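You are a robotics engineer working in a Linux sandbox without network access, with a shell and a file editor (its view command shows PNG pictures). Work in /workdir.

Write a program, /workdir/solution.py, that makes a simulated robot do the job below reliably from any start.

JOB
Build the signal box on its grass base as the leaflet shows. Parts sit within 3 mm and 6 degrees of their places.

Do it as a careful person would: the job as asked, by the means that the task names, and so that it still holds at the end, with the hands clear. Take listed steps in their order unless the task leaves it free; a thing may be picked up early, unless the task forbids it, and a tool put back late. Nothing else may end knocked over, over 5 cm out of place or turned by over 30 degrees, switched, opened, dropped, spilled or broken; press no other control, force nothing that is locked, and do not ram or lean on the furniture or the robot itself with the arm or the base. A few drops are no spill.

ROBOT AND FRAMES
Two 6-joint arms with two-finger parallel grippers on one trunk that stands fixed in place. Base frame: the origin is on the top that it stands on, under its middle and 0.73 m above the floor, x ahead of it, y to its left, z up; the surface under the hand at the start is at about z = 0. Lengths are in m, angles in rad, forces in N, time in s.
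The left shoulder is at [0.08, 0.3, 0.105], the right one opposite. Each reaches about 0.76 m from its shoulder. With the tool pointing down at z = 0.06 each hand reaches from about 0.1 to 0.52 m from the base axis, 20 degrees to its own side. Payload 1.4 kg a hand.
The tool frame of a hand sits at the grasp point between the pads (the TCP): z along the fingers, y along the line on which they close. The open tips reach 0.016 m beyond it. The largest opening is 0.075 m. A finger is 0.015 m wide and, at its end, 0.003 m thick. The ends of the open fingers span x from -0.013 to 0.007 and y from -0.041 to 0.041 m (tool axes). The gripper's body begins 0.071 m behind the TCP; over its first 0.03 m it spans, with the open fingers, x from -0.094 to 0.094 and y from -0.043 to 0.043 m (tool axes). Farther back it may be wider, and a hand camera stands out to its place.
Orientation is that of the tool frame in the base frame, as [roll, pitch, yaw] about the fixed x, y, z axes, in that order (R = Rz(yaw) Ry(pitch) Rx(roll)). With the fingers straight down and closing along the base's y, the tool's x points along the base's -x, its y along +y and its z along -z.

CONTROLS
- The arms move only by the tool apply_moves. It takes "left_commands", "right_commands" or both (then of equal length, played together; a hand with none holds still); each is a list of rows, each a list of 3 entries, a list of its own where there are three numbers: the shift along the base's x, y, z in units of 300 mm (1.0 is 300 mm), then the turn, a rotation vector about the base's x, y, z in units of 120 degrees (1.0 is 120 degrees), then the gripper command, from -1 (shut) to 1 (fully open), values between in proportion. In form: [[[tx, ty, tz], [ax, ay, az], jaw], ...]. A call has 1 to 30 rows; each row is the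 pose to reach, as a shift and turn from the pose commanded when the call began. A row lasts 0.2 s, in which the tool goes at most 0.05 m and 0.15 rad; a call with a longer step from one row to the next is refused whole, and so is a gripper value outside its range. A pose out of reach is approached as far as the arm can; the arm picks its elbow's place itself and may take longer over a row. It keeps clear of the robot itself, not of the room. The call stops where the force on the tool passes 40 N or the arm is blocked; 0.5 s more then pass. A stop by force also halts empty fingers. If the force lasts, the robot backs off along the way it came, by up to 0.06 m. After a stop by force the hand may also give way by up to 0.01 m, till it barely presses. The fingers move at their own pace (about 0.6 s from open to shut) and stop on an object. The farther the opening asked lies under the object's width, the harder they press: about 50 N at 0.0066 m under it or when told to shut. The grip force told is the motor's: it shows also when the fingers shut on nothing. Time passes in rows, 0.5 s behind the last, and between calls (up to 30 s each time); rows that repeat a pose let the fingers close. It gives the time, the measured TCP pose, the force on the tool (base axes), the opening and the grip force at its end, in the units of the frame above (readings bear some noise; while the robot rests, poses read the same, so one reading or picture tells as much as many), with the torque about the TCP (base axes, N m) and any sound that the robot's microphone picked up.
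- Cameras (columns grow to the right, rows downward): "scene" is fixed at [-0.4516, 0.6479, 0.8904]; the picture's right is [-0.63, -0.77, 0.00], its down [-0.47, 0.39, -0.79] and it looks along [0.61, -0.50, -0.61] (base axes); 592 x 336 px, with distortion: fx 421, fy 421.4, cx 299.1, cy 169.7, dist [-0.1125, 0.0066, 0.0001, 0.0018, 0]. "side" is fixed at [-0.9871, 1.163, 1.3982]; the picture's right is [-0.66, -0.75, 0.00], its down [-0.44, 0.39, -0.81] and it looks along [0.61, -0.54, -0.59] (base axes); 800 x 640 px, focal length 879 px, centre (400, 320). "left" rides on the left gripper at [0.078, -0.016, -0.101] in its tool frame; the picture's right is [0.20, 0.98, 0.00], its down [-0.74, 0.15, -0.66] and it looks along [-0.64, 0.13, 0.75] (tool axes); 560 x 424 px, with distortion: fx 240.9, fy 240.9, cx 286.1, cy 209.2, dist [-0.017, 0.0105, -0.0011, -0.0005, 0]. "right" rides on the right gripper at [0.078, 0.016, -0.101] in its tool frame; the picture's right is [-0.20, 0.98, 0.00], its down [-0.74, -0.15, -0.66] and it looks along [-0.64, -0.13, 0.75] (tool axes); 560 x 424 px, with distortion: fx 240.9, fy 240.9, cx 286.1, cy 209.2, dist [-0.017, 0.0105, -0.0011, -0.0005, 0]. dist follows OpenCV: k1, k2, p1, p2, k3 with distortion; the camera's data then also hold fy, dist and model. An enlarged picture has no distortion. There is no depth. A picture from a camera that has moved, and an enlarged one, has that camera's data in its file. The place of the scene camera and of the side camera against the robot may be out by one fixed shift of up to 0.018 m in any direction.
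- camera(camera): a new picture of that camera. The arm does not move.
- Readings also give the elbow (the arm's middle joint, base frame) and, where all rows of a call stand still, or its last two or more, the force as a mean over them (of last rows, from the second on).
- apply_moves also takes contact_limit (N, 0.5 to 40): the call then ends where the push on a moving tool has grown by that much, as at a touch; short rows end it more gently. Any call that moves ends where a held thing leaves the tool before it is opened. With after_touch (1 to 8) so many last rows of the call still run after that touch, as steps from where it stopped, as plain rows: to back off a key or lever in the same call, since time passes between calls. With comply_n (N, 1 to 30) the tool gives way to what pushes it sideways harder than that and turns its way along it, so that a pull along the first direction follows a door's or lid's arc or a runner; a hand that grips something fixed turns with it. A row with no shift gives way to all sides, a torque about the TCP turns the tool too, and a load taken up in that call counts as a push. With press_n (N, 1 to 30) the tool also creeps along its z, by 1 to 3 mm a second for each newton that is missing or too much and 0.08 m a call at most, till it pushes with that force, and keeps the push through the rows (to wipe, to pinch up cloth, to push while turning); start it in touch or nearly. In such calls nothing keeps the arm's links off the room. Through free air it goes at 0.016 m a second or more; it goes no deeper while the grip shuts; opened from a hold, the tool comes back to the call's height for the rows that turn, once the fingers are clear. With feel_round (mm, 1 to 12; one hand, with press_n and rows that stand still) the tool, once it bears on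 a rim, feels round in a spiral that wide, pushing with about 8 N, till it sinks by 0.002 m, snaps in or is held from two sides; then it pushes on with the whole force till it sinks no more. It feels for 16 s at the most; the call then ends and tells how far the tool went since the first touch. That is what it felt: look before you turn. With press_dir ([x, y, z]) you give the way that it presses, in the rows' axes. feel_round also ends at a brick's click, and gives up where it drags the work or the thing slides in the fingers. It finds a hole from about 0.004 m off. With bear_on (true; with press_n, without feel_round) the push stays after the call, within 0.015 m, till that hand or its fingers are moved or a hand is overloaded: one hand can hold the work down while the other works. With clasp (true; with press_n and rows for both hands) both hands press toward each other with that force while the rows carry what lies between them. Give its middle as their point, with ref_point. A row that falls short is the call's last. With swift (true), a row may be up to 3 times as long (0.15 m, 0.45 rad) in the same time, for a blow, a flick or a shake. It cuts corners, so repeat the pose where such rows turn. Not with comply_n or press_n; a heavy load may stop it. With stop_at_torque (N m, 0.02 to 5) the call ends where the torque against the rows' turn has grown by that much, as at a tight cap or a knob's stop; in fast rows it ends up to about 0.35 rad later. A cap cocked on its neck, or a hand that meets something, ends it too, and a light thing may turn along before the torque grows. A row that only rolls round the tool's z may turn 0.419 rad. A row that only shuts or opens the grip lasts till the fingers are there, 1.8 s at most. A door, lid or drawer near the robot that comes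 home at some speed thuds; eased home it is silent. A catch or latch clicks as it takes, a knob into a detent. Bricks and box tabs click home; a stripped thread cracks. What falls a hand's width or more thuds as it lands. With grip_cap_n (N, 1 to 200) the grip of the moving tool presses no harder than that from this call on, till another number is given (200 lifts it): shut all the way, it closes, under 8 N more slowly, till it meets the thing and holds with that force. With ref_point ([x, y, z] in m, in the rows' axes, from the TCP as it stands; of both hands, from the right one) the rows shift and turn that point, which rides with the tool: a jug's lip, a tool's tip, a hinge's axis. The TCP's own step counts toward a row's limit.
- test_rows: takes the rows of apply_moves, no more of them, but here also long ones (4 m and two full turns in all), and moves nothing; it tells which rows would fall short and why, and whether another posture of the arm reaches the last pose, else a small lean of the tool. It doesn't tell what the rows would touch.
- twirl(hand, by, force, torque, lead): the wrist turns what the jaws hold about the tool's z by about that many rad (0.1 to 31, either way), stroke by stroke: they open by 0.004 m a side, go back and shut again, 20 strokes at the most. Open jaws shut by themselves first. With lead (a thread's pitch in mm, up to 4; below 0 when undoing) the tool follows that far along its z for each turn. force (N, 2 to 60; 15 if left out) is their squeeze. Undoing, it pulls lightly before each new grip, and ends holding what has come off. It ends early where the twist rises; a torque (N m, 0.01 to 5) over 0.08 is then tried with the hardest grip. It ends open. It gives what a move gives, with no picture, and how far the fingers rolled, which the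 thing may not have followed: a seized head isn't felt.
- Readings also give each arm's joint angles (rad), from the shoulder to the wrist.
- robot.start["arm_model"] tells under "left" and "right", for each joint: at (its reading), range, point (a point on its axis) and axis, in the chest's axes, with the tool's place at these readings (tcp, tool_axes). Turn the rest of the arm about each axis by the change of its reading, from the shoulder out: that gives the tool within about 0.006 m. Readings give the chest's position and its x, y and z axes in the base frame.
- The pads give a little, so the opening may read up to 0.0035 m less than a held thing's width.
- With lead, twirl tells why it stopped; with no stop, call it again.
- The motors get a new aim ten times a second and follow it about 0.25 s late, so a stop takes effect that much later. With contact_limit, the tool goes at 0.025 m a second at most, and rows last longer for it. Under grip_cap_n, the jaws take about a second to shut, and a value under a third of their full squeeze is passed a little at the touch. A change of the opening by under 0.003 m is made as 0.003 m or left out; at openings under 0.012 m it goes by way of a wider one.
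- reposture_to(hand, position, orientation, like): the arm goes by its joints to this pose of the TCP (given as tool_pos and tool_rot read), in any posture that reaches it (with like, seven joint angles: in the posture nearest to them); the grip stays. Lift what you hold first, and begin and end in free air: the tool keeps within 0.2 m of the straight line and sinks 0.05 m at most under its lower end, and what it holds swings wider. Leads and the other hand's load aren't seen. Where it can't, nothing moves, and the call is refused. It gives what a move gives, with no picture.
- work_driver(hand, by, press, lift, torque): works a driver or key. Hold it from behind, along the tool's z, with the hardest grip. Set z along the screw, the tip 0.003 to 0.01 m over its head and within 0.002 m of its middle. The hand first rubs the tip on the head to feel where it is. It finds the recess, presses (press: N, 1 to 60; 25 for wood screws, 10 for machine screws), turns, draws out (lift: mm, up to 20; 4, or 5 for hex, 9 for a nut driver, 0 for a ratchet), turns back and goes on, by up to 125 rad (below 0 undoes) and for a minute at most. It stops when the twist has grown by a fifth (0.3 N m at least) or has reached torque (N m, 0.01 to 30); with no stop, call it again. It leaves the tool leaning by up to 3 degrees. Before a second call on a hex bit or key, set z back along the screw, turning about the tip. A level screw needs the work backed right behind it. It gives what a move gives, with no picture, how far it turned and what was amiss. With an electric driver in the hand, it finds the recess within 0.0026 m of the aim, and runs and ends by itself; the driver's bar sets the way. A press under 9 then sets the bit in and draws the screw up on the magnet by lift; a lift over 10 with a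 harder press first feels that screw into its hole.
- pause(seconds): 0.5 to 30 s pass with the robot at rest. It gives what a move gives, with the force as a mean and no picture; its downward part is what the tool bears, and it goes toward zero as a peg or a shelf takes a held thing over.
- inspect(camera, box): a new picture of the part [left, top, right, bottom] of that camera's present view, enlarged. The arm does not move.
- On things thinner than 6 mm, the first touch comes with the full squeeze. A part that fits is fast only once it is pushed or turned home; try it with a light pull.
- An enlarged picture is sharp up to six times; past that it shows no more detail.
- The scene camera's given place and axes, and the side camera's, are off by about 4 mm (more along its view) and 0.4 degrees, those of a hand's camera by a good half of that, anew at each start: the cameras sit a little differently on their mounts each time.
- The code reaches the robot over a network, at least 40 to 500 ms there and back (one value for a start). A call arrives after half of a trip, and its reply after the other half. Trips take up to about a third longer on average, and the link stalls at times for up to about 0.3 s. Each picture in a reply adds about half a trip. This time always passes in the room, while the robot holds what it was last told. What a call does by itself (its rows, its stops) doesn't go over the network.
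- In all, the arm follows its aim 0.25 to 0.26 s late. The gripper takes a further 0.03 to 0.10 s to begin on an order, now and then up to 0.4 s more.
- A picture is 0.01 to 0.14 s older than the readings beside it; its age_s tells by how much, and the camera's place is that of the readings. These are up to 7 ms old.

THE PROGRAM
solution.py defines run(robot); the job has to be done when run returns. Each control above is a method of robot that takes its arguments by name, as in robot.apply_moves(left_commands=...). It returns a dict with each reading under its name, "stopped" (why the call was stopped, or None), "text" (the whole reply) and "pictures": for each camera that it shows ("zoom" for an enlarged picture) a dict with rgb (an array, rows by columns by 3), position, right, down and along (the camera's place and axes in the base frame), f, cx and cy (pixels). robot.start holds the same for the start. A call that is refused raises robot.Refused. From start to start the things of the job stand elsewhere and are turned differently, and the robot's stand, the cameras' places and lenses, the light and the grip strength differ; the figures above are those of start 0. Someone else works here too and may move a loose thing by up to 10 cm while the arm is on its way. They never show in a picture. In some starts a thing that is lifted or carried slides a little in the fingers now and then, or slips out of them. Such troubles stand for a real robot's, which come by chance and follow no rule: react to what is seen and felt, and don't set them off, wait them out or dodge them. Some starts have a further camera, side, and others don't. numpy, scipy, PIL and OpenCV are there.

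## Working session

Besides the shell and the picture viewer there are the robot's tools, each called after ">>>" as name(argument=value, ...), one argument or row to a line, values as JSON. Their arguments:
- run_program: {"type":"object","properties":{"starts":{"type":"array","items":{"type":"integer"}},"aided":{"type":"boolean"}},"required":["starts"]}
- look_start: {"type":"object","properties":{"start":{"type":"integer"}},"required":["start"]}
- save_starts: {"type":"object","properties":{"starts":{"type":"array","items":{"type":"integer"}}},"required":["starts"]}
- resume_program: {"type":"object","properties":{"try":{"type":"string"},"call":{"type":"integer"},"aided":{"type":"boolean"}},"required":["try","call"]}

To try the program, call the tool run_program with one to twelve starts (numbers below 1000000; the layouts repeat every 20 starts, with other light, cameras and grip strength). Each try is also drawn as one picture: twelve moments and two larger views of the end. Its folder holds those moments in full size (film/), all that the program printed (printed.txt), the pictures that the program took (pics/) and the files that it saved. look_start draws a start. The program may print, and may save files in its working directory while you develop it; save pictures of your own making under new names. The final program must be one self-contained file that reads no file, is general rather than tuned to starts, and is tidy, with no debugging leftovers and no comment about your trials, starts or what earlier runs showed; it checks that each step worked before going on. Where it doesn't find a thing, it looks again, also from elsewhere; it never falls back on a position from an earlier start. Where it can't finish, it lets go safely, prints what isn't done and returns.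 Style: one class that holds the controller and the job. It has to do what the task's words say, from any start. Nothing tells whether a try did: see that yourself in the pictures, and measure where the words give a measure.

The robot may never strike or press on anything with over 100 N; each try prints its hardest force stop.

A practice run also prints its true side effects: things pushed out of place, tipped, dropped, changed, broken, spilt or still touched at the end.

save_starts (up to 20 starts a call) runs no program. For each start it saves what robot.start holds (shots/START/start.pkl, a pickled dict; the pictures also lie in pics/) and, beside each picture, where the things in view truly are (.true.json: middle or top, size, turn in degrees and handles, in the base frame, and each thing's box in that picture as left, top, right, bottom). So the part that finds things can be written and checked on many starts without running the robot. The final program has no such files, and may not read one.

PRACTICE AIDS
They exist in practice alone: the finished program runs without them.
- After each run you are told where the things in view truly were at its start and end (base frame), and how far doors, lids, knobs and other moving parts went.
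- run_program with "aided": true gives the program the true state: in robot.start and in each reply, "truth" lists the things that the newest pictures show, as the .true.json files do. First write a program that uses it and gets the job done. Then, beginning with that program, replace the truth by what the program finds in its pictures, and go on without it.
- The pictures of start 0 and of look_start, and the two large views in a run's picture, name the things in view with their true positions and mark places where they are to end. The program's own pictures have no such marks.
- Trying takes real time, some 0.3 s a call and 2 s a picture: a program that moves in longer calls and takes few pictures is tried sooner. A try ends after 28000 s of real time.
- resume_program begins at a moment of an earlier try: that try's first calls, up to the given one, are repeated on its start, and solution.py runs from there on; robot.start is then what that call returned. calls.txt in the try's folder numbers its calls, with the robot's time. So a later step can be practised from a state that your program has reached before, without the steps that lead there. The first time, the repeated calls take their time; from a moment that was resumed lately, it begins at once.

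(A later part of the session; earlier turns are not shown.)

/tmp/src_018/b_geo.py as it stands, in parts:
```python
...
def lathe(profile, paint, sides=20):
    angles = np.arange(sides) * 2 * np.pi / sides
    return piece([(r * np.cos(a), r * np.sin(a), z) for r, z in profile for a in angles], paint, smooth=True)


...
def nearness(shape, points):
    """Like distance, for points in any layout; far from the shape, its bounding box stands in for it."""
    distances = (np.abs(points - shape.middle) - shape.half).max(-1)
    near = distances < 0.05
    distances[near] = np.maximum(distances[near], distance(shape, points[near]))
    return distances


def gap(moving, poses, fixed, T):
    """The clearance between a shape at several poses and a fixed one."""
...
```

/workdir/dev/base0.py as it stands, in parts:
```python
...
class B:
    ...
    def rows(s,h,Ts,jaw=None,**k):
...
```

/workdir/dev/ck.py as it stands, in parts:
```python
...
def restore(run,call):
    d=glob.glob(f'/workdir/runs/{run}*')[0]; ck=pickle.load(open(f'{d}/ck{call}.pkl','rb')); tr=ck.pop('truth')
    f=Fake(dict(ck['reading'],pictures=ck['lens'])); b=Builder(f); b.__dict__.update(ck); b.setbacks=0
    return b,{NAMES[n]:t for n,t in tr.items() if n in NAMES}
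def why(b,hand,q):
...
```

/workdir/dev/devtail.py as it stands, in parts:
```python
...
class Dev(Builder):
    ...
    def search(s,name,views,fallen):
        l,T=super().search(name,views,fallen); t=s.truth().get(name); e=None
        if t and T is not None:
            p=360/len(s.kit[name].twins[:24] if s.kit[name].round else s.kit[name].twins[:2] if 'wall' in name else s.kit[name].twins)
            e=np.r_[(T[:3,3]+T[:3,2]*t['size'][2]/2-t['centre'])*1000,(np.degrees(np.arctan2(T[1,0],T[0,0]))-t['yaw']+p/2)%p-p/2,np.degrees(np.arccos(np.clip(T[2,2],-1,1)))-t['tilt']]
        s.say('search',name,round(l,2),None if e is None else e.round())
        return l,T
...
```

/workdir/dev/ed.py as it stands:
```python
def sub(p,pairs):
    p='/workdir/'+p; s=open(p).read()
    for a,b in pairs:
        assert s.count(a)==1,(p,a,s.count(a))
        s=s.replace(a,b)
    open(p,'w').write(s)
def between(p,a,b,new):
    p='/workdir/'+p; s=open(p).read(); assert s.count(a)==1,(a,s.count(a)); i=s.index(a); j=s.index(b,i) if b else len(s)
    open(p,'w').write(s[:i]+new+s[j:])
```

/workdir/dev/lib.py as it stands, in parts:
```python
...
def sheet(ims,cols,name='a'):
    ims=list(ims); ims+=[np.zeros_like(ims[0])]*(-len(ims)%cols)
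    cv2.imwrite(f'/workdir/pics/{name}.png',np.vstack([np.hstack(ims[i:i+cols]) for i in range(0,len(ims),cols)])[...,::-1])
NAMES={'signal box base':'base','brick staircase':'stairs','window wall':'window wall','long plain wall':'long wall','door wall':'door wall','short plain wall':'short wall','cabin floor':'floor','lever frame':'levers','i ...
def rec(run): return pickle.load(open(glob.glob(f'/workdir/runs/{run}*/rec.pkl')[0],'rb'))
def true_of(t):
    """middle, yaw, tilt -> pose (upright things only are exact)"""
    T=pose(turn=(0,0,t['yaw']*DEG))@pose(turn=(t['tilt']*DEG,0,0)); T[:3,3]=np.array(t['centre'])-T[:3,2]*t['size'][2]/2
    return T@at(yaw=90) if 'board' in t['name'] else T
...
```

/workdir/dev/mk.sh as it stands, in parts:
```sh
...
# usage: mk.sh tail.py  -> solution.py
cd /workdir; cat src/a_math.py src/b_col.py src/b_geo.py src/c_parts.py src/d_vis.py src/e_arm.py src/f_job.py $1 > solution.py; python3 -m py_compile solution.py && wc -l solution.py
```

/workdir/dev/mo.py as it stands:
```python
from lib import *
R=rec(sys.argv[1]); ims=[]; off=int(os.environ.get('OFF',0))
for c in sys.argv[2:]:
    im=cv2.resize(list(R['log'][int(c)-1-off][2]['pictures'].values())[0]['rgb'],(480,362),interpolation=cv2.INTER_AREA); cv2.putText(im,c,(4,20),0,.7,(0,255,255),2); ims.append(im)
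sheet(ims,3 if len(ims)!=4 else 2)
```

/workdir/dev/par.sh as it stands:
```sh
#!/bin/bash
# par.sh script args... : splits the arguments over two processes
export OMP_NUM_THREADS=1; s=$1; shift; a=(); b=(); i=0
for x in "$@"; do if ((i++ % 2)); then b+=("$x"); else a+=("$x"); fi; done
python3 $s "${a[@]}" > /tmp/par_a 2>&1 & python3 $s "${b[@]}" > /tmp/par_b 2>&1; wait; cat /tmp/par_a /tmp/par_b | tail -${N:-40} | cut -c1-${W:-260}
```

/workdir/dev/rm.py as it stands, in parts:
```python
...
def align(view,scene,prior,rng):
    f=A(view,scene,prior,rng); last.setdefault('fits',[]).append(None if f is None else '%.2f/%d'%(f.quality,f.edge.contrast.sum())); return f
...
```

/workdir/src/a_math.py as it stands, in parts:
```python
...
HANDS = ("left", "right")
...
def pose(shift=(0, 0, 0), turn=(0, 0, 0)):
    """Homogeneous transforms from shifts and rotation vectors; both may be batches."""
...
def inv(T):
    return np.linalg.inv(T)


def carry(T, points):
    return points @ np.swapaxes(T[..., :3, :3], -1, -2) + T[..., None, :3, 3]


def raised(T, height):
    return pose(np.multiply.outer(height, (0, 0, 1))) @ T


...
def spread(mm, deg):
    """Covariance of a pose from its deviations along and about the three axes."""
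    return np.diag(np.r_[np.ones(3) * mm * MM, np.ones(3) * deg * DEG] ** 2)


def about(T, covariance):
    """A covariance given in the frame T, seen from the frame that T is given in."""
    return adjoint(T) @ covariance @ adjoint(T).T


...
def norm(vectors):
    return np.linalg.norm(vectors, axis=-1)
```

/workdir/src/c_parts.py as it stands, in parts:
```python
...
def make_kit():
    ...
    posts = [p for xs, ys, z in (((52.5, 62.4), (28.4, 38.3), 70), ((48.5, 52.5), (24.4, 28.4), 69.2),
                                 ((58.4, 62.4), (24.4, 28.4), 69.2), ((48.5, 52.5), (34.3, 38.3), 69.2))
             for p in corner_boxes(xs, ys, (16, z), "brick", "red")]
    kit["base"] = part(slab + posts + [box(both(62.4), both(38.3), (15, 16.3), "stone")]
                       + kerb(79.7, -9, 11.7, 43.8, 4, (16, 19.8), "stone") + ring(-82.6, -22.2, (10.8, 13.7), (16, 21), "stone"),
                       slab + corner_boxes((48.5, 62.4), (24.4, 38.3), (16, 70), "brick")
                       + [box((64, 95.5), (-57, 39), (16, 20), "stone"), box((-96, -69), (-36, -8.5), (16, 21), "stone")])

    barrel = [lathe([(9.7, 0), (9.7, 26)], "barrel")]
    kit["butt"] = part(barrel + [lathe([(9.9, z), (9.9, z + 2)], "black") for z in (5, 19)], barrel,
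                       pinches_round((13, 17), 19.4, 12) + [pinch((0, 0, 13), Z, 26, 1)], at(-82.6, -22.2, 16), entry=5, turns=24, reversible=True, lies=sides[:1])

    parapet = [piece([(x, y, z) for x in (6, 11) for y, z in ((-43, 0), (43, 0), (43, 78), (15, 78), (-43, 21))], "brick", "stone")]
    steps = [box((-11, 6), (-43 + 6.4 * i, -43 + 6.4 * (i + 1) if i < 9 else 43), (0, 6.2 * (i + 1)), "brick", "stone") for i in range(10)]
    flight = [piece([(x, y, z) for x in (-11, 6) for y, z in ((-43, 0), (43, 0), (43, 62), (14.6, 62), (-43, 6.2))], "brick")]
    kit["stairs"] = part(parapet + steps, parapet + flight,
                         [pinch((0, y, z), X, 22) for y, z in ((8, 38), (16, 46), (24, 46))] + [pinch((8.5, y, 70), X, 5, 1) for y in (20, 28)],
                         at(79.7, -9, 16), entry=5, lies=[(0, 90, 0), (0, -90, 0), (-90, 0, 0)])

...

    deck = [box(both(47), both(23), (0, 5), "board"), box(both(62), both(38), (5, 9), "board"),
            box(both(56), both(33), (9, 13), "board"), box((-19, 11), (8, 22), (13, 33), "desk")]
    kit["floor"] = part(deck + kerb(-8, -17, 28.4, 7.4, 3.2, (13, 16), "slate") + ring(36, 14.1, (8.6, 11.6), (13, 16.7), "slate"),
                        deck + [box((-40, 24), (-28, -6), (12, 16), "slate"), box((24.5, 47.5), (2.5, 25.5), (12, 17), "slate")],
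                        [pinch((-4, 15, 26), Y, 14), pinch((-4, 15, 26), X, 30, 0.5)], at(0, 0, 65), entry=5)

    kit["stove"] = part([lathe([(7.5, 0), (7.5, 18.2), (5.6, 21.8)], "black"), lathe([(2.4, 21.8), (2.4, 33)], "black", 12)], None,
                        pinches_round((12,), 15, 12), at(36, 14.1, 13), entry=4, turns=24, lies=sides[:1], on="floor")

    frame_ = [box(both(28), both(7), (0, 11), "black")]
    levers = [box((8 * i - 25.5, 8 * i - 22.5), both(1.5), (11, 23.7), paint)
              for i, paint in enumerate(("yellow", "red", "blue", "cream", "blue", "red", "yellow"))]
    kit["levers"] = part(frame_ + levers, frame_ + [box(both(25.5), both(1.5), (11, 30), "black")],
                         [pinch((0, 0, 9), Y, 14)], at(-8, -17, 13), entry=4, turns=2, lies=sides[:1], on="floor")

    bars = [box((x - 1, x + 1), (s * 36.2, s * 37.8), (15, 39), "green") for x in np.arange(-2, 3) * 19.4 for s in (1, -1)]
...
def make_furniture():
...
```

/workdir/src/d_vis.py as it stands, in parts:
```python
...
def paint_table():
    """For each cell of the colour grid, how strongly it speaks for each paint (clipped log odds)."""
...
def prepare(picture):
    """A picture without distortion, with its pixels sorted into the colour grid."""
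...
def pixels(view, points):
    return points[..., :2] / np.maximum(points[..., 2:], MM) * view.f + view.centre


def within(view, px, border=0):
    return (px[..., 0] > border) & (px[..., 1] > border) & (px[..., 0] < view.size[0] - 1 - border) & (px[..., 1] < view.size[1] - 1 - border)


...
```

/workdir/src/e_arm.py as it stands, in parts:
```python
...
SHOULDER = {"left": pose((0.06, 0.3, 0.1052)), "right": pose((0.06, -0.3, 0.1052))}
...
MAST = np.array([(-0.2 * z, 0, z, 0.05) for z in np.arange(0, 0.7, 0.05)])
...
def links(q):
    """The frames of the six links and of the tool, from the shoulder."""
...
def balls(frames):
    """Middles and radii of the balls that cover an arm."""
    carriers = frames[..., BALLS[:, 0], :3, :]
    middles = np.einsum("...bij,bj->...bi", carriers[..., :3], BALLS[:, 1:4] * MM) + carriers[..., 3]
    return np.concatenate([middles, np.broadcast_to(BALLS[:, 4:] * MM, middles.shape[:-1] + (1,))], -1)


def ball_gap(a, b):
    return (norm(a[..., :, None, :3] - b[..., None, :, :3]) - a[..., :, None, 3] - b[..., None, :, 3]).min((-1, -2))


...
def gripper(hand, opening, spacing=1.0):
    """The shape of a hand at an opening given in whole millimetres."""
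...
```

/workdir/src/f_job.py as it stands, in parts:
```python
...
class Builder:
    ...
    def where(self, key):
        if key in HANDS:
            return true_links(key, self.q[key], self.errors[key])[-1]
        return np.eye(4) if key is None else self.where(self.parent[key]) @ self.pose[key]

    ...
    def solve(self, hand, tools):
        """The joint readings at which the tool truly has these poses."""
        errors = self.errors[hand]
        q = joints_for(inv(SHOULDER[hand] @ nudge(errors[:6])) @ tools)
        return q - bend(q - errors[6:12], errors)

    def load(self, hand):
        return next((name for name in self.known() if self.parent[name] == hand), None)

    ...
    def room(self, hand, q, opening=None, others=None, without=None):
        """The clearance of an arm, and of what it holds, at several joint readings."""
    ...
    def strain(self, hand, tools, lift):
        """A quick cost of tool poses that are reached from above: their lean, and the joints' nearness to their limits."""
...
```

```bash
cd /workdir/runs && awk '/> refind stove/{f=1} f' 020_start72/log.txt | head -32 | cut -c1-150; cd ../dev; python3 mo.py 020_start72 147 149 197 198 237 238 && python3 rm.py 020_start72 258 266 2>&1 | grep -E 'left|right|base|butt' | cut -c1-150
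```

```text
292 > refind stove
292 study [0.21 0.17 0.01] 0.11
299 study [0.21 0.17 0.01] 0.11
306 search stove 0.84 [-11. 0. 2. -2. 1.]
306 > seek
306 > plan butt
306 plan butt left cost 0.0 seat [-1. -3. 0.] dir [0. 0. 1.] w 0.0194 0.0s
306 > put butt
314 rel Pbo bo [4.8 3.4 -72.5] [-0.9 0.7 0.7] err [-1. -0. 1.5] tilt 178
316 settle 2 1.1
317 obs l zoom base butt(MISS) levers
318 rel bo Pbo [-1.1 1.1 -8.1] [-0.3 -0. 0.] err [-0.9 -0.3 0.1] tilt 179
321 settle 3 0.4
322 reach z 39.6 [0. -0.1 3.6] F [-0.2 -0.3 3.6] op 18.3 stopped in row 10 (left hand): the force
324 rel bo bo [-0.5 -0.5 -0.3] [-0. 0. -0.] err [-1.1 -0.7 0.3] tilt 179
326 reach z 67.9 [-0.8 -0.5 -2.6] F [0.4 -0.2 -1.1] op 28.5
328 rel Pbo Pbo [-0.3 -0.5 -0.] [0. -0.2 0.] err [-1.2 -0.7 0.] tilt 180
328 > fit stairs
328 > plan stairs
328 plan stairs right cost 3.0 spot [0. 7. 41.] dir [0. 0. -1.] w 0.022 2.3s
328 > pick stairs
335 settle 2 0.4
337 reach z 55.8 [0.3 -0. 0.7] F [0.8 -0.5 1.] op 36.3
338 reach z 50.8 [-0.2 -0.9 0.2] F [-0.4 0.4 0.] op 36.3
340 reach z 91.0 [0.8 -1.2 -5.7] F [-0.8 0.9 -0.8] op 21.4
340 > plan stairs
340 plan stairs right cost 3.0 spot [1. 7. 41.] dir [0. -0. -1.] w 0.022 2.3s
340 > put stairs
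347 rel Pbo Pbo [-201.1 142.5 57.8] [0.3 0.9 -169.6] err [0.3 1.5 0.8] tilt 1
348 settle 1 0.8
350 rel Pbo Pbo [-203.3 142.1 -11.4] [0.2 0.2 -169.9] err [0.2 2.2 0.6] tilt 0
351 reach z 39.3 [-0.8 -0.1 4.5] F [0.8 1. 3.3] op 21.4 stopped in row 5 (right hand): the force
262 left None q [-0.79  0.23  1.36  1.47 -0.03 -1.59]
    base True ['0.93/365'] step [-0.3  0.7  0.1] [0.1 0.  0. ]  held err [-0.8  1.2 -0.2]
    butt True ['0.51/66', '0.36/57'] step [ 0.  0. -0.] [ 0. -0. -0.]  held err [-0.8  1.2 -0.1]
263 left [70, 0, 490, 318] q [-0.79  0.23  1.36  1.47 -0.03 -1.59]
    base True ['0.94/379'] step [-0.1  0.1 -0. ] [ 0.  0. -0.]  held err [-0.9  1.3 -0.2]
    butt True ['0.56/90', '0.59/90'] step [ 0.  0. -0.] [ 0.1 -0.  -0. ]  held err [-0.9  1.3 -0.1]
265 left [150, 69, 423, 277] q [-0.79  0.23  1.36  1.47 -0.03 -1.59]
    base None ['0.00/334', '0.33/218'] step [ 0. -0.  0.] [-0.  0. -0.]  held err [ 26.6 -71.7   0.6]
    butt True ['0.78/114'] step [0.  0.  0.1] [ 0.1 -0.1 -0. ]  held err [ 26.6 -71.7   0.5]
266 right [298, 61, 464, 186] q [ 0.02 -0.03  1.72  1.36  0.78 -0.67]
    base False ['0.00/278', '0.19/286'] step [ 0. -0.  0.] [-0. -0.  0.]  held err [ 26.6 -71.6   0.5]
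    butt True ['0.94/100'] step [ 0.1  0.7 -1.5] [-0.2  0.1  0.1]  held err [ 26.7 -71.5   0.9]
```

View /workdir/pics/a.png

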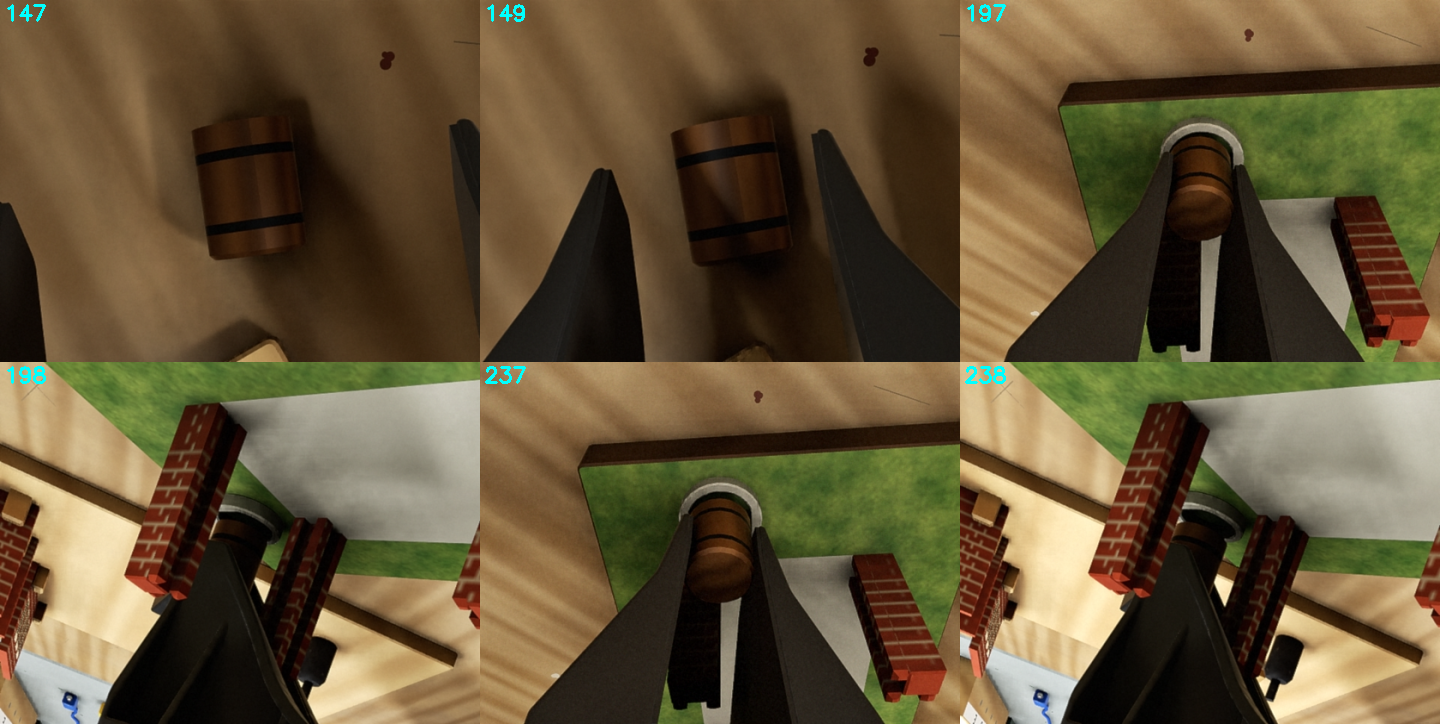

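```bash
cd /workdir/dev && cat > t38.py <<'EOF'
from lib import *
ims=[]
for run in sys.argv[1:]:
    R=rec(run); c=[]
    for i,(n,k,r) in enumerate(R['log']):
        for t in r.get('truth',[]):
            if t['name']=='water butt' and n=='inspect':
                p=r['pictures']['zoom']; v=prepare(p); P=carry(inv(v.told),np.array([t['centre']])); px=pixels(v,P)[0]; d=v.told[:3,3]-t['centre']
                if within(v,px,60) and (t['tilt']<5 or t['tilt']>175): c.append((v.f/P[0,2]*(d[2]/norm(d))**2,i,px,v.f/P[0,2],t['tilt'],p['rgb']))
    c.sort(key=lambda x:-x[0])
    for s,i,px,sc,tilt,rgb in c[:8:2]:
        h=int(sc*.035); im=cv2.getRectSubPix(rgb,(2*h,2*h),tuple(map(float,px))); im=cv2.resize(im,(300,300),interpolation=cv2.INTER_CUBIC); cv2.putText(im,'%s %d tilt %d'%(run[-2:],i+1,tilt),(4,20),0,.6,(0,255,255),2); ims.append(im)
sheet(ims,4)
EOF
python3 t38.py 020_start72 020_start41 020_start46 2>&1 | tail -3
```

```text
(no output)
```

View /workdir/pics/a.png

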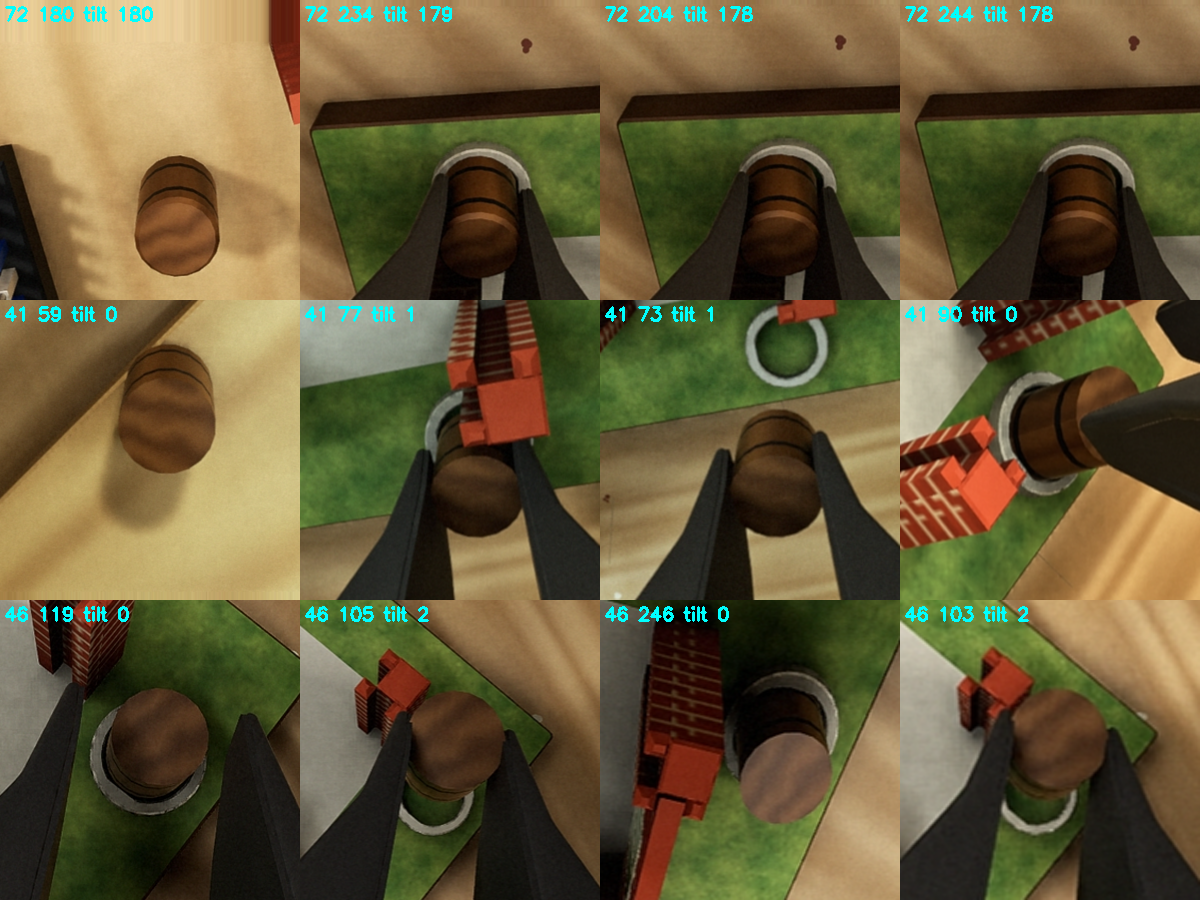

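```bash
cd /workdir/dev && cat > t39.py <<'EOF'
from lib import *
ims=[]
for run,c,(x,y),h in (('020_start72',147,(250,187),100),('020_start72',149,(255,190),100),('020_start46',0,0,0)):
    R=rec(run)
    if not c:
        cs=[i+1 for i,(n,k,r) in enumerate(R['log']) if n=='inspect' and any(t['name']=='water butt' and t['tilt']==90 for t in r.get('truth',[])) and r['pictures']['zoom']['f']>1100]; print(cs); c=cs[-1]; x,y,h=240,181,130
    p=R['log'][c-1][2]['pictures']['zoom']; rgb=p['rgb']; s=rgb.shape[1]/480; print(rgb.shape,p['f'])
    im=cv2.getRectSubPix(rgb,(int(2*h*s),int(2*h*s)),(x*s,y*s)); im=(255*(im/255.)**.6).astype('u1'); ims.append(cv2.resize(im,(520,520),interpolation=cv2.INTER_CUBIC))
R=rec('020_start47')
for c in (170,171,209,210,219,220):
    if R['log'][c-1][0]=='inspect': ims.append(cv2.resize((255*(R['log'][c-1][2]['pictures']['zoom']['rgb']/255.)**.7).astype('u1'),(520,520)))
sheet(ims[:3],3)
EOF
python3 t39.py 2>&1 | tail -6; grep -n -E '> put (short|long)|rel' ../runs/020_start46/log.txt | sed -n 14,32p | cut -c1-90
```

```text
(420, 560, 3) 990.7
Traceback (most recent call last):
  File "/workdir/dev/t39.py", line 3, in <module>
    for run,c,(x,y),h in (('020_start72',147,(250,187),100),('020_start72',149,(255,190),100),('020_start46',0,0,0)):
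              ^^^^^
TypeError: cannot unpack non-iterable int object
93:168 rel Pbo Pbo [5.6 -4.5 75.6] [-1.3 -0.8 -1.] err [0.9 0.7 1.6] tilt 1
95:172 rel Pbo Pbo [-0.6 -0.3 57.2] [0.1 -0. 0.1] err [0.4 0.5 1.2] tilt 1
100:179 rel bo bo [-0.3 -0.1 1.2] [0. 0.2 0.2] err [0.7 0.1 1.2] tilt 0
102:183 rel Pbo Pbo [-0.4 -0.4 0.2] [-0.4 0. 0.1] err [0.5 0.3 0.2] tilt 0
113:194 > put long wall
114:201 rel Pbo Pbo [-1.5 -3.3 79.9] [-0.1 -0.1 0.6] err [-0. 0.2 0.9] tilt 0
116:205 rel Pbo Pbo [-0.3 -0.4 56.4] [-0.3 0.2 0.1] err [0.4 0.4 1.4] tilt 1
121:211 rel Pbo bo [0.3 -0.7 0.8] [-0. 0.3 -0.3] err [1. -0. 0.8] tilt 1
123:215 rel Pbo Pbo [0.2 -0.2 0.2] [0.2 -0.1 -0.3] err [0.7 0.4 0.2] tilt 0
135:232 rel Pbo Pbo [3.9 -0.8 77.] [-0.3 -0.1 0.1] err [0.5 -1.2 2.] tilt 1
137:236 rel Pbo Pbo [-0.9 -0.3 57.4] [0.1 0.2 0.1] err [0.5 -0.6 2.4] tilt 0
143:243 rel bo Pbo [-0.1 -0.1 1.6] [0. 0.1 -0.1] err [0.1 -0.1 1.6] tilt 0
145:247 rel Pbo Pbo [-0.3 0. 0.6] [-0.1 0.2 -0.2] err [0.3 -0.1 0.6] tilt 0
157:265 rel Pbo Pbo [-2.1 -1. 77.4] [0.1 0. 0.8] err [-0.1 -0.5 1.4] tilt 0
159:268 rel Pbo Pbo [-0.4 -0.7 58.6] [-0. 0.2 -0.2] err [0.7 0.2 0.6] tilt 0
165:276 rel Pbo Pbo [0.2 0. 0.6] [0. -0.1 -0.1] err [0.9 -0. 0.6] tilt 0
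167:280 rel Pbo Pbo [-0.1 0.3 0.4] [0.4 0.2 -0.] err [0.7 0.1 0.4] tilt 0
179:297 rel Pbo Pbo [-1.9 -3.5 72.7] [-0.4 0.1 -0.4] err [1.2 -0.2 1.2] tilt 0
181:300 rel P Pbo [0.3 0. 8.5] [-0.2 0.4 0.3] err [0.4 0.1 1.] tilt 0
```

```bash
cd /workdir/dev && sed -i "s/('020_start46',0,0,0)/('020_start46',0,(0,0),0)/; s/^R=rec('020_start47')/R=rec('020_start46')/; s/for c in (170,171,209,210,219,220)/for c in (168,201,205)/; s/ims\[:3\]/ims/" t39.py && python3 t39.py 2>&1 | tail -6
```

```text
(420, 560, 3) 1217.0
(420, 560, 3) 990.7
[88]
(420, 560, 3) 1129.1
```

View /workdir/pics/a.png

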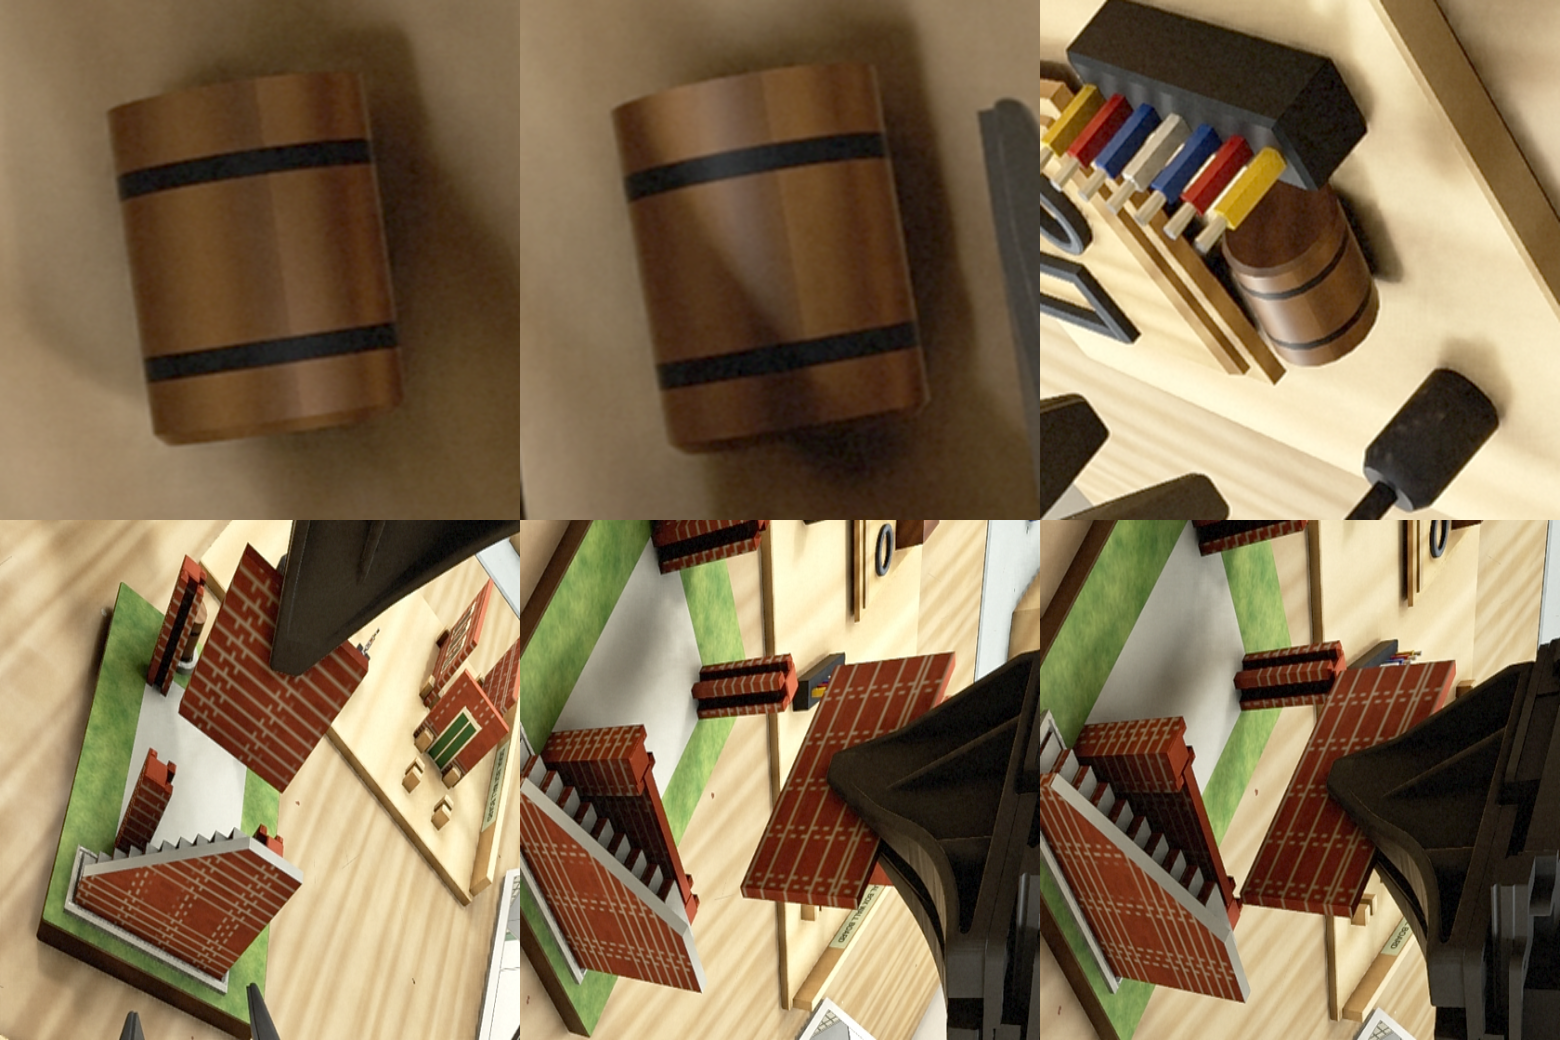

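```bash
cd /workdir/dev && cat > /tmp/e.py <<'EOF'
import sys; sys.path.insert(0,'/workdir/dev')
from ed import *
sub('src/c_parts.py',[('barrel = [lathe([(9.7, 0), (9.7, 26)], "barrel")]','barrel = [lathe([(8.2, 0), (9.7, 1.5), (9.7, 26)], "barrel")]'),('turns=24, reversible=True, lies','turns=24, lies')])
EOF
python3 /tmp/e.py; cat > t40.py <<'EOF'
from lib import *
kit=make_kit(); th=kit['butt']; table=paint_table(); rng=np.random.default_rng(0)
def share(v,T):
    mid=pose(th.middle)
    for _ in range(2):
        f=align(v,[(th,T)],about(mid,spread((1,1,1),(3,3,1))),rng)
        if not f: return 0,T
        T=f.pose
    w=np.where(f.edge.contrast,1,.5); return w@f.fits/(w.sum()+20),T
for run in sys.argv[1:]:
    R=rec(run); out=[]
    for i,(n,k,r) in enumerate(R['log']):
        for t in r.get('truth',[]):
            if t['name']=='water butt' and n=='inspect' and t['centre'][2]<.023 and len(out)<10:
                v=prepare(r['pictures']['zoom']); v.table=table; v.arms=np.zeros(v.size.prod(),bool); T=inv(v.told)@true_of(t); P=carry(T,th.middle[None])
                if not(within(v,pixels(v,P)[0],50) and v.f/P[0,2]>2800): continue
                fs=[align(v,[(th,T)],about(pose(th.middle),spread(8,3)),rng) for _ in range(3)]; fs=[f for f in fs if f]
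                if not fs: continue
                f=max(fs,key=lambda f:f.quality)
                if f.quality<.45: continue
                a,b=share(v,f.pose)[0],share(v,f.pose@th.half_turns[0])[0]; out.append('%d:t%d s%.0f %.2f%+.2f'%(i+1,t['tilt'],v.f/P[0,2]/1000,a,a-b))
    print(run[-2:],' | '.join(out),flush=True)
EOF
W=400 ./par.sh t40.py 020_start72 020_start46 020_start41 020_start47 018_start44 018_start45 018_start50 018_start51 018_start54 018_start49
```

```text
72 147:t90 s6 0.60+0.03 | 149:t90 s6 0.59+0.07 | 166:t179 s4 0.43-0.02 | 171:t179 s4 0.44-0.00 | 174:t180 s4 0.52+0.06 | 175:t180 s4 0.70+0.06 | 180:t180 s5 0.77+0.07 | 183:t180 s5 0.77+0.08
41 62:t0 s5 0.67+0.09
44 60:t0 s5 0.59+0.08 | 63:t0 s5 0.68+0.11
50 58:t0 s5 0.66+0.02 | 62:t0 s5 0.63+0.05
54 60:t0 s5 0.71+0.16 | 63:t0 s5 0.79+0.23
46 87:t90 s4 0.72-0.16 | 93:t90 s5 0.63-0.15 | 95:t90 s5 0.44-0.21
47 58:t0 s4 0.74+0.20 | 60:t0 s3 0.71+0.21 | 63:t0 s5 0.65+0.10 | 65:t0 s5 0.68+0.07
45 60:t0 s5 0.78+0.10 | 63:t0 s5 0.79+0.08
51 58:t0 s5 0.79+0.09 | 61:t0 s5 0.76+0.11
49 58:t0 s5 0.78+0.16 | 61:t0 s5 0.74+0.10
```

```bash
cd /workdir/dev && grep -n 'fit stove' ../runs/020_start41/log.txt; cat > t41.py <<'EOF'
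from ck import *
from collections import Counter
b,tr=restore('020_start41',int(sys.argv[1])); name='stove'; T=b.where(name); print(T[:3,3])
tools,widths,costs=b.grasps(name)
for h in HANDS:
    for lift in (.04,.02,0):
        s=b.strain(h,T@tools,lift); print(h,lift,np.isfinite(s).sum(),len(s))
    s=b.strain(h,T@tools,.04); res=[]
    b.reading[h+'_opening']=.021
    for g in np.flatnonzero(np.isfinite(s)):
        q=b.solve(h,raised(T@tools[g],np.array([0,.01,.02,.04]))); r=b.room(h,q,.021,MAST); res.append((r.min(),r.argmin(),g,q[r.argmin()]))
    res.sort(key=lambda x:-x[0])
    for r,k,g,q in res[:10]: print('%.1f'%(r*1000),k,'cost %.1f'%(s[g]+costs[g]),(T@tools[g])[:3,2],q,why(b,h,q))
EOF
python3 t41.py $(grep 'fit stove' ../runs/020_start41/log.txt | cut -d' ' -f1) 2>&1 | tail -32 | cut -c1-150
```

```text
171:281 > fit stove
[0.1  0.36 0.  ]
left 0.04 439 4608
left 0.02 489 4608
left 0 502 4608
-7.2 2 cost 0.5 [ 0.13 -0.22 -0.97] [ 1.55 -0.43  2.33  1.47 -0.15 -0.57] self:-19
-7.3 1 cost 1.3 [ 0.13 -0.22 -0.97] [ 1.55 -0.42  2.35  1.43 -0.14 -0.56] self:-19
-7.5 0 cost 3.6 [ 0.36 -0.35 -0.87] [ 1.87 -0.14  2.34  1.4  -0.25 -0.47] self:-12
-7.9 1 cost 2.6 [ 0.13 -0.22 -0.97] [ 1.56 -0.42  2.34  1.45 -0.14 -0.56] self:-18
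-7.9 0 cost 2.3 [ 0.36 -0.35 -0.87] [ 1.86 -0.13  2.35  1.38 -0.26 -0.48] self:-12
-8.6 3 cost 2.9 [-0.33  0.19 -0.92] [ 0.04 -0.36  2.25  1.61  0.18  0.5 ] self:-18
-8.7 1 cost 1.1 [-0.43  0.25 -0.87] [-0.01 -0.13  2.34  1.42  0.22  0.43] self:-13
-8.8 3 cost 2.3 [-0. -0. -1.] [ 1.22 -0.69  2.26  1.57 -0.01 -0.64] self:-21
-8.8 0 cost 1.0 [-0. -0. -1.] [ 1.23 -0.66  2.43  1.38 -0.01 -0.63] self:-32
-8.8 0 cost 0.2 [-0. -0. -1.] [ 1.23 -0.66  2.44  1.36 -0.01 -0.63] self:-32
right 0.04 3 4608
right 0.02 7 4608
right 0 9 4608
-28.3 1 cost 4.1 [-0.    0.71 -0.71] [1.48 1.08 0.45 0.79 0.12 0.01] other:-86
-28.4 1 cost 6.0 [ 0.18  0.68 -0.71] [ 1.53  1.08  0.43  0.82 -0.1   0.23] other:-102
-28.5 1 cost 4.8 [-0.    0.71 -0.71] [1.48 1.06 0.48 0.78 0.12 0.01] other:-87
```

```bash
cd /workdir/dev && ls ../runs | grep 019; cat > t42.py <<'EOF'
from lib import *
import re
D=pickle.load(open(glob.glob('/workdir/runs/019*/self.pkl')[0],'rb')); print(len(D)); rows=[]
feet=make_furniture()['feet']
for q,T,g,up,bg,rep in D:
    sp=balls(SHOULDER['left']@links(q)); s=ball_gap(sp[14:18],sp[2:6])+.01; G=gripper('left',30)
    upx=(nearness(G,carry(inv(T),sp[2:6,:3]))-sp[2:6,3]).min()
    rows.append((s*1000,upx*1000,gap(G,T[None],feet.solid,np.eye(4))[0]*1000,g*1000,re.sub(r'\s+',' ',rep['text'])))
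rows.sort(key=lambda r:r[1])
for r in rows[:70]: print('%4.0f %4.0f feet %4.0f col %4.0f'%r[:4], 'ok' if 'short' not in r[4] and 'out of' not in r[4] else r[4][:130])
EOF
python3 t42.py 2>&1 | cut -c1-170
```

```text
019_start41
150
  -0   -6 feet   10 col   34 ok
   8   -2 feet   12 col   50 ok
   4   -1 feet   37 col   40 ok
  23   -0 feet   14 col   14 ok
   7    0 feet   23 col   48 ok
   6    1 feet   11 col   46 ok
 -11    2 feet   11 col   11 ok
  32    2 feet   24 col   50 ok
   5    5 feet   25 col   27 ok
   8    5 feet   37 col   42 ok
  35    5 feet   32 col   50 ok
  33    5 feet   31 col   31 left hand would fall short: row 5, 6, 7, 8, 9, 10, 11, 12 (row 5: the arm would meet the robot's body; short by 0.006 m and 0.07 r
  35    6 feet   34 col   50 ok
  18    6 feet   41 col   40 ok
  23    6 feet   27 col   29 ok
  25    6 feet   36 col   45 ok
  35    7 feet   21 col   26 ok
  37    7 feet   50 col   50 ok
  44    7 feet   50 col   50 ok
  48    8 feet   39 col   46 ok
  35    9 feet   27 col   29 left hand would fall short: row 5, 6, 7, 8, 9, 10, 11, 12 (row 5: the arm would meet the robot's body; short by 0.004 m and 0.052 
  40    9 feet   31 col   32 left hand would fall short: row 4, 5, 6, 7, 8, 9, 10, 11, 12 (row 4: the arm would meet the robot's body; short by 0.009 m and 0.0
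  -8   10 feet    4 col    6 ok
  17   10 feet   17 col   20 left hand would fall short: row 5, 6, 7, 8, 9, 10, 11, 12 (row 5: the arm would meet the robot's body; short by 0.009 m and 0.122 
  24   10 feet   25 col   26 left hand would fall short: row 5, 6, 7, 8, 9, 10, 11, 12 (row 5: the arm would meet the robot's body; short by 0.005 m and 0.07 r
  27   10 feet   35 col   43 ok
  49   11 feet   27 col   43 ok
  20   11 feet   47 col   50 ok
  39   11 feet   35 col   38 ok
  42   12 feet   28 col   28 ok
  40   13 feet   14 col   50 ok
  28   13 feet   24 col   25 ok
  49   13 feet   50 col   50 ok
  17   14 feet   21 col   19 ok
  -6   14 feet   16 col   18 ok
  45   15 feet   20 col   22 ok
  44   15 feet   32 col   36 left hand would fall short: row 5, 6, 7, 8, 9, 10, 11, 12 (row 5: the arm would meet the robot's body; short by 0.015 m and 0.209 
  41   15 feet   20 col   21 ok
  31   16 feet   30 col   29 ok
  48   16 feet   27 col   28 left hand would fall short: row 3, 4, 5, 6, 7, 8, 9, 10, 11, 12 (row 3: the arm would meet the robot's body; short by 0.005 m and 
  25   16 feet   37 col   39 ok
   2   16 feet   25 col   25 ok
  12   16 feet   38 col   38 ok
  27   17 feet   35 col   35 ok
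  39   17 feet   32 col   32 ok
   4   17 feet   17 col   23 ok
   6   17 feet   25 col   26 ok
  57   18 feet   17 col   17 left hand would fall short: row 3, 4, 5, 6, 7, 8, 9, 10, 11, 12 (row 3: the arm would meet the robot's body; short by 0.007 m and 
  11   18 feet   30 col   30 ok
  42   19 feet   22 col   24 ok
  -1   20 feet   19 col   20 ok
  62   20 feet   50 col   50 ok
  29   20 feet   35 col   37 ok
   3   20 feet   25 col   27 ok
   6   21 feet   27 col   29 ok
  58   22 feet   42 col   43 ok
  34   23 feet  -12 col   10 left hand would fall short: row 11, 12 (row 11: the arm would meet the robot's body; short by 0.012 m and 0.122 rad; no clear post
  37   23 feet   15 col   36 ok
  53   23 feet   13 col   30 left hand would fall short: row 4, 5, 6, 7, 8, 9, 10, 11, 12 (row 4: the arm would meet the robot's body; short by 0.006 m and 0.0
  52   24 feet   21 col   32 ok
  38   24 feet   27 col   29 ok
  43   26 feet   23 col   24 ok
  10   26 feet   32 col   35 ok
  39   27 feet   21 col   34 ok
  45   27 feet   12 col   25 ok
  40   27 feet   -6 col    7 ok
  56   29 feet   33 col   38 ok
  56   29 feet   49 col   41 ok
  40   29 feet   -3 col   19 left hand would fall short: row 11, 12 (row 11: the arm would meet the robot's body; short by 0.008 m and 0.122 rad; no clear post
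  48   30 feet   16 col   24 ok
```

```bash
cd /workdir/dev && cat > t42.py <<'EOF'
from lib import *
import re
D=pickle.load(open(glob.glob('/workdir/runs/019*/self.pkl')[0],'rb')); q0=np.array([0.5,-0.3,2.0,1.5,0,0]); G=gripper('left',30); feet=make_furniture()['feet']
ok=[];bad=[]
for q,T,g,up,bg,rep in D:
    P=np.linspace(q0,q,13)[1:]; m=re.search(r"\(row (\d+): the arm would meet[^;]*; short by ([\d.]+) m and ([\d.]+)",rep['text']); first=int(m[1]) if m else 99
    for i,p in enumerate(P[:first]):
        (bad if i+1==first else ok).append(p)
ok,bad=np.array(ok),np.array(bad); print(len(ok),len(bad))
def feats(q):
    F=SHOULDER['left']@links(q); sp=balls(F); T=F[:,-1]
    z=np.linspace(0,.264,12); ax=carry(F[:,1],np.c_[0*z,0*z,z])
    out=[ball_gap(sp[:,14:18],sp[:,2:6])+.01, nearness(G,carry(inv(T),ax)).min(1), gap(G,T,feet.solid,np.eye(4))]
    cam=carry(T,np.array([[.078,-.016,-.115]])); out.append(norm(cam-ax).min(1)); out.append(z[norm(cam-ax).argmin(1)])
    return np.array(out).T*1000
fb,fo=feats(bad),feats(ok)
print('bad: ballself exact feet camdist z | q'); 
for f,q in sorted(zip(fb.tolist(),bad.tolist())): print(np.round(f),np.round(q,2))
print('ok tightest'); 
for i in np.argsort(fo[:,1])[:12]: print(fo[i].round(),ok[i])
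EOF
python3 t42.py 2>&1 | cut -c1-170
```

```text
1680 23
bad: ballself exact feet camdist z | q
[-9. 21. 10. 62. 72.] [ 0.61 -0.35  2.08  1.41 -0.06  0.21]
[-9. 13.  8. 60. 72.] [ 0.37 -0.4   2.12  1.4   0.03  0.26]
[-7. 16.  8. 61. 72.] [ 0.2  -0.26  2.1   1.41  0.04  0.24]
[-7. 18.  5. 63. 48.] [ 0.65 -0.34  2.1   1.39 -0.04  0.25]
[-4. 20.  5. 66. 48.] [-0.03 -0.25  2.09  1.37  0.11  0.21]
[-3. 15.  6. 65. 72.] [ 0.09 -0.29  2.1   1.4  -0.01  0.29]
[-3. 16.  9. 64. 72.] [-0.04 -0.28  2.1   1.42 -0.04  0.32]
[-3. 20.  9. 63. 72.] [ 0.52 -0.33  2.11  1.41  0.05  0.31]
[-2. 22.  9. 65. 72.] [ 0.74 -0.33  2.1   1.43 -0.13  0.39]
[-2. 20.  3. 65. 48.] [-0.03 -0.32  2.11  1.38 -0.01  0.33]
[ 1. 21.  6. 67. 48.] [ 0.17 -0.35  2.1   1.4  -0.1   0.4 ]
[ 8. 31.  4. 71. 48.] [ 0.46 -0.42  2.14  1.41 -0.05  0.5 ]
[ 37.  47.  -5. 184.  24.] [-0.4   0.15  2.15  1.63  0.06 -1.51]
[ 40.  44.   1. 133.  24.] [ 0.62 -0.34  2.3   1.41  0.04  1.2 ]
[ 49.  52.   0. 160.   0.] [ 1.02 -0.13  2.19  1.47  0.23 -1.34]
[ 49.  51.  18. 141.   0.] [-1.13 -0.44  2.33  1.34 -0.02  1.35]
[ 49.  61.  30. 158.  48.] [-1.06 -0.02  2.24  1.45  0.31  1.23]
[ 49.  52.   4. 138.   0.] [ 1.06 -0.39  2.29  1.39 -0.22  1.45]
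[ 52.  55.   6. 177.   0.] [ 1.21 -0.43  2.31  1.38  0.22 -1.68]
[ 54.  51.  32. 208.  48.] [-1.16  0.36  2.    1.7   0.05  1.69]
[ 56.  64.   2. 177.   0.] [-0.99 -0.07  2.16  1.47  0.11 -1.32]
[ 56.  57.  11. 167.   0.] [ 1.45 -0.49  2.35  1.28  0.02 -1.38]
[ 70.  81.  13. 171.  48.] [-1.38  0.14  2.03  1.52 -0.03  1.3 ]
ok tightest
[-0. 17.  9. 67. 72.] [ 0.47 -0.19  2.08  1.4   0.09  0.26]
[-5. 17.  8. 64. 72.] [ 0.08 -0.31  2.09  1.4  -0.    0.26]
[-19.  18.   5.  68.  72.] [ 0.37 -0.37  2.13  1.39 -0.08 -0.11]
[-2. 19. 13. 64. 72.] [-0.04 -0.22  2.08  1.44  0.01  0.29]
[ 4. 19. 23. 69. 72.] [ 0.26 -0.23  2.04  1.49 -0.01  0.31]
[-0. 19. 19. 64. 72.] [ 0.53 -0.31  2.08  1.48  0.01  0.33]
[-2. 19. 20. 65. 72.] [ 0.37 -0.34  2.06  1.48 -0.07  0.3 ]
[-3. 19. 19. 63. 72.] [ 0.32 -0.26  2.07  1.47  0.05  0.25]
[-3. 19. 16. 65. 72.] [ 0.43 -0.23  2.06  1.48 -0.19  0.35]
[-1. 19. 19. 65. 72.] [ 0.3  -0.29  2.06  1.47 -0.04  0.3 ]
[-4. 20. 12. 65. 72.] [ 0.25 -0.34  2.08  1.43 -0.08  0.3 ]
[-1. 20. 14. 65. 72.] [ 0.23 -0.32  2.07  1.44  0.    0.29]
```

```bash
cd /workdir/dev && cat >> t42.py <<'EOF'
print('----')
bad1=bad[np.abs(bad[:,5])<.8]; Fb,Fo=links(bad1),links(ok); rng=np.random.default_rng(0); res=[]
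Rb,Ro=inv(Fb[:,1])@Fb[:,-1],inv(Fo[:,1])@Fo[:,-1]
for it in range(6000):
    c=rng.uniform((.05,-.06,-.16),(.13,.02,-.07)); kind=it%2; z0=rng.uniform(0,.12); x0=rng.uniform(-.01,.03)*kind
    def d(R):
        p=carry(R,c[None])[:,0]; return norm(p-np.c_[0*p[:,0]+x0,0*p[:,0],p[:,2].clip(0,.26) if kind==0 else 0*p[:,0]+z0])
    db,do=d(Rb),d(Ro); res.append(((do<db.max()).sum(),kind,(c*1000).round(),round(x0*1000),round(z0*1000),db.max().round(4),do.min().round(4)))
res.sort(key=lambda r:r[0])
for r in res[:6]+[r for r in res if r[1]==0][:4]: print(r)
EOF
python3 t42.py 2>&1 | sed -n '/----/,$p' | cut -c1-170
```

```text
----
(np.int64(4), 1, array([  76.,  -27., -118.]), 1, 49, np.float64(0.0646), np.float64(0.0629))
(np.int64(5), 1, array([ 75., -22., -94.]), 6, 15, np.float64(0.0588), np.float64(0.0565))
(np.int64(5), 1, array([  82.,  -28., -122.]), -9, 39, np.float64(0.0757), np.float64(0.0744))
(np.int64(5), 1, array([  81.,  -28., -135.]), 0, 54, np.float64(0.071), np.float64(0.0697))
(np.int64(6), 1, array([  62.,  -18., -121.]), 24, 38, np.float64(0.0613), np.float64(0.0597))
(np.int64(7), 1, array([ 70., -26., -96.]), 24, 16, np.float64(0.0469), np.float64(0.0423))
(np.int64(18), 0, array([  72.,  -28., -157.]), 0, 86, np.float64(0.0794), np.float64(0.0773))
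(np.int64(18), 0, array([  72.,  -27., -150.]), 0, 36, np.float64(0.0773), np.float64(0.0751))
(np.int64(22), 0, array([  63.,  -22., -145.]), 0, 67, np.float64(0.0847), np.float64(0.0809))
(np.int64(22), 0, array([  60.,  -21., -157.]), 0, 92, np.float64(0.0916), np.float64(0.0822))
```

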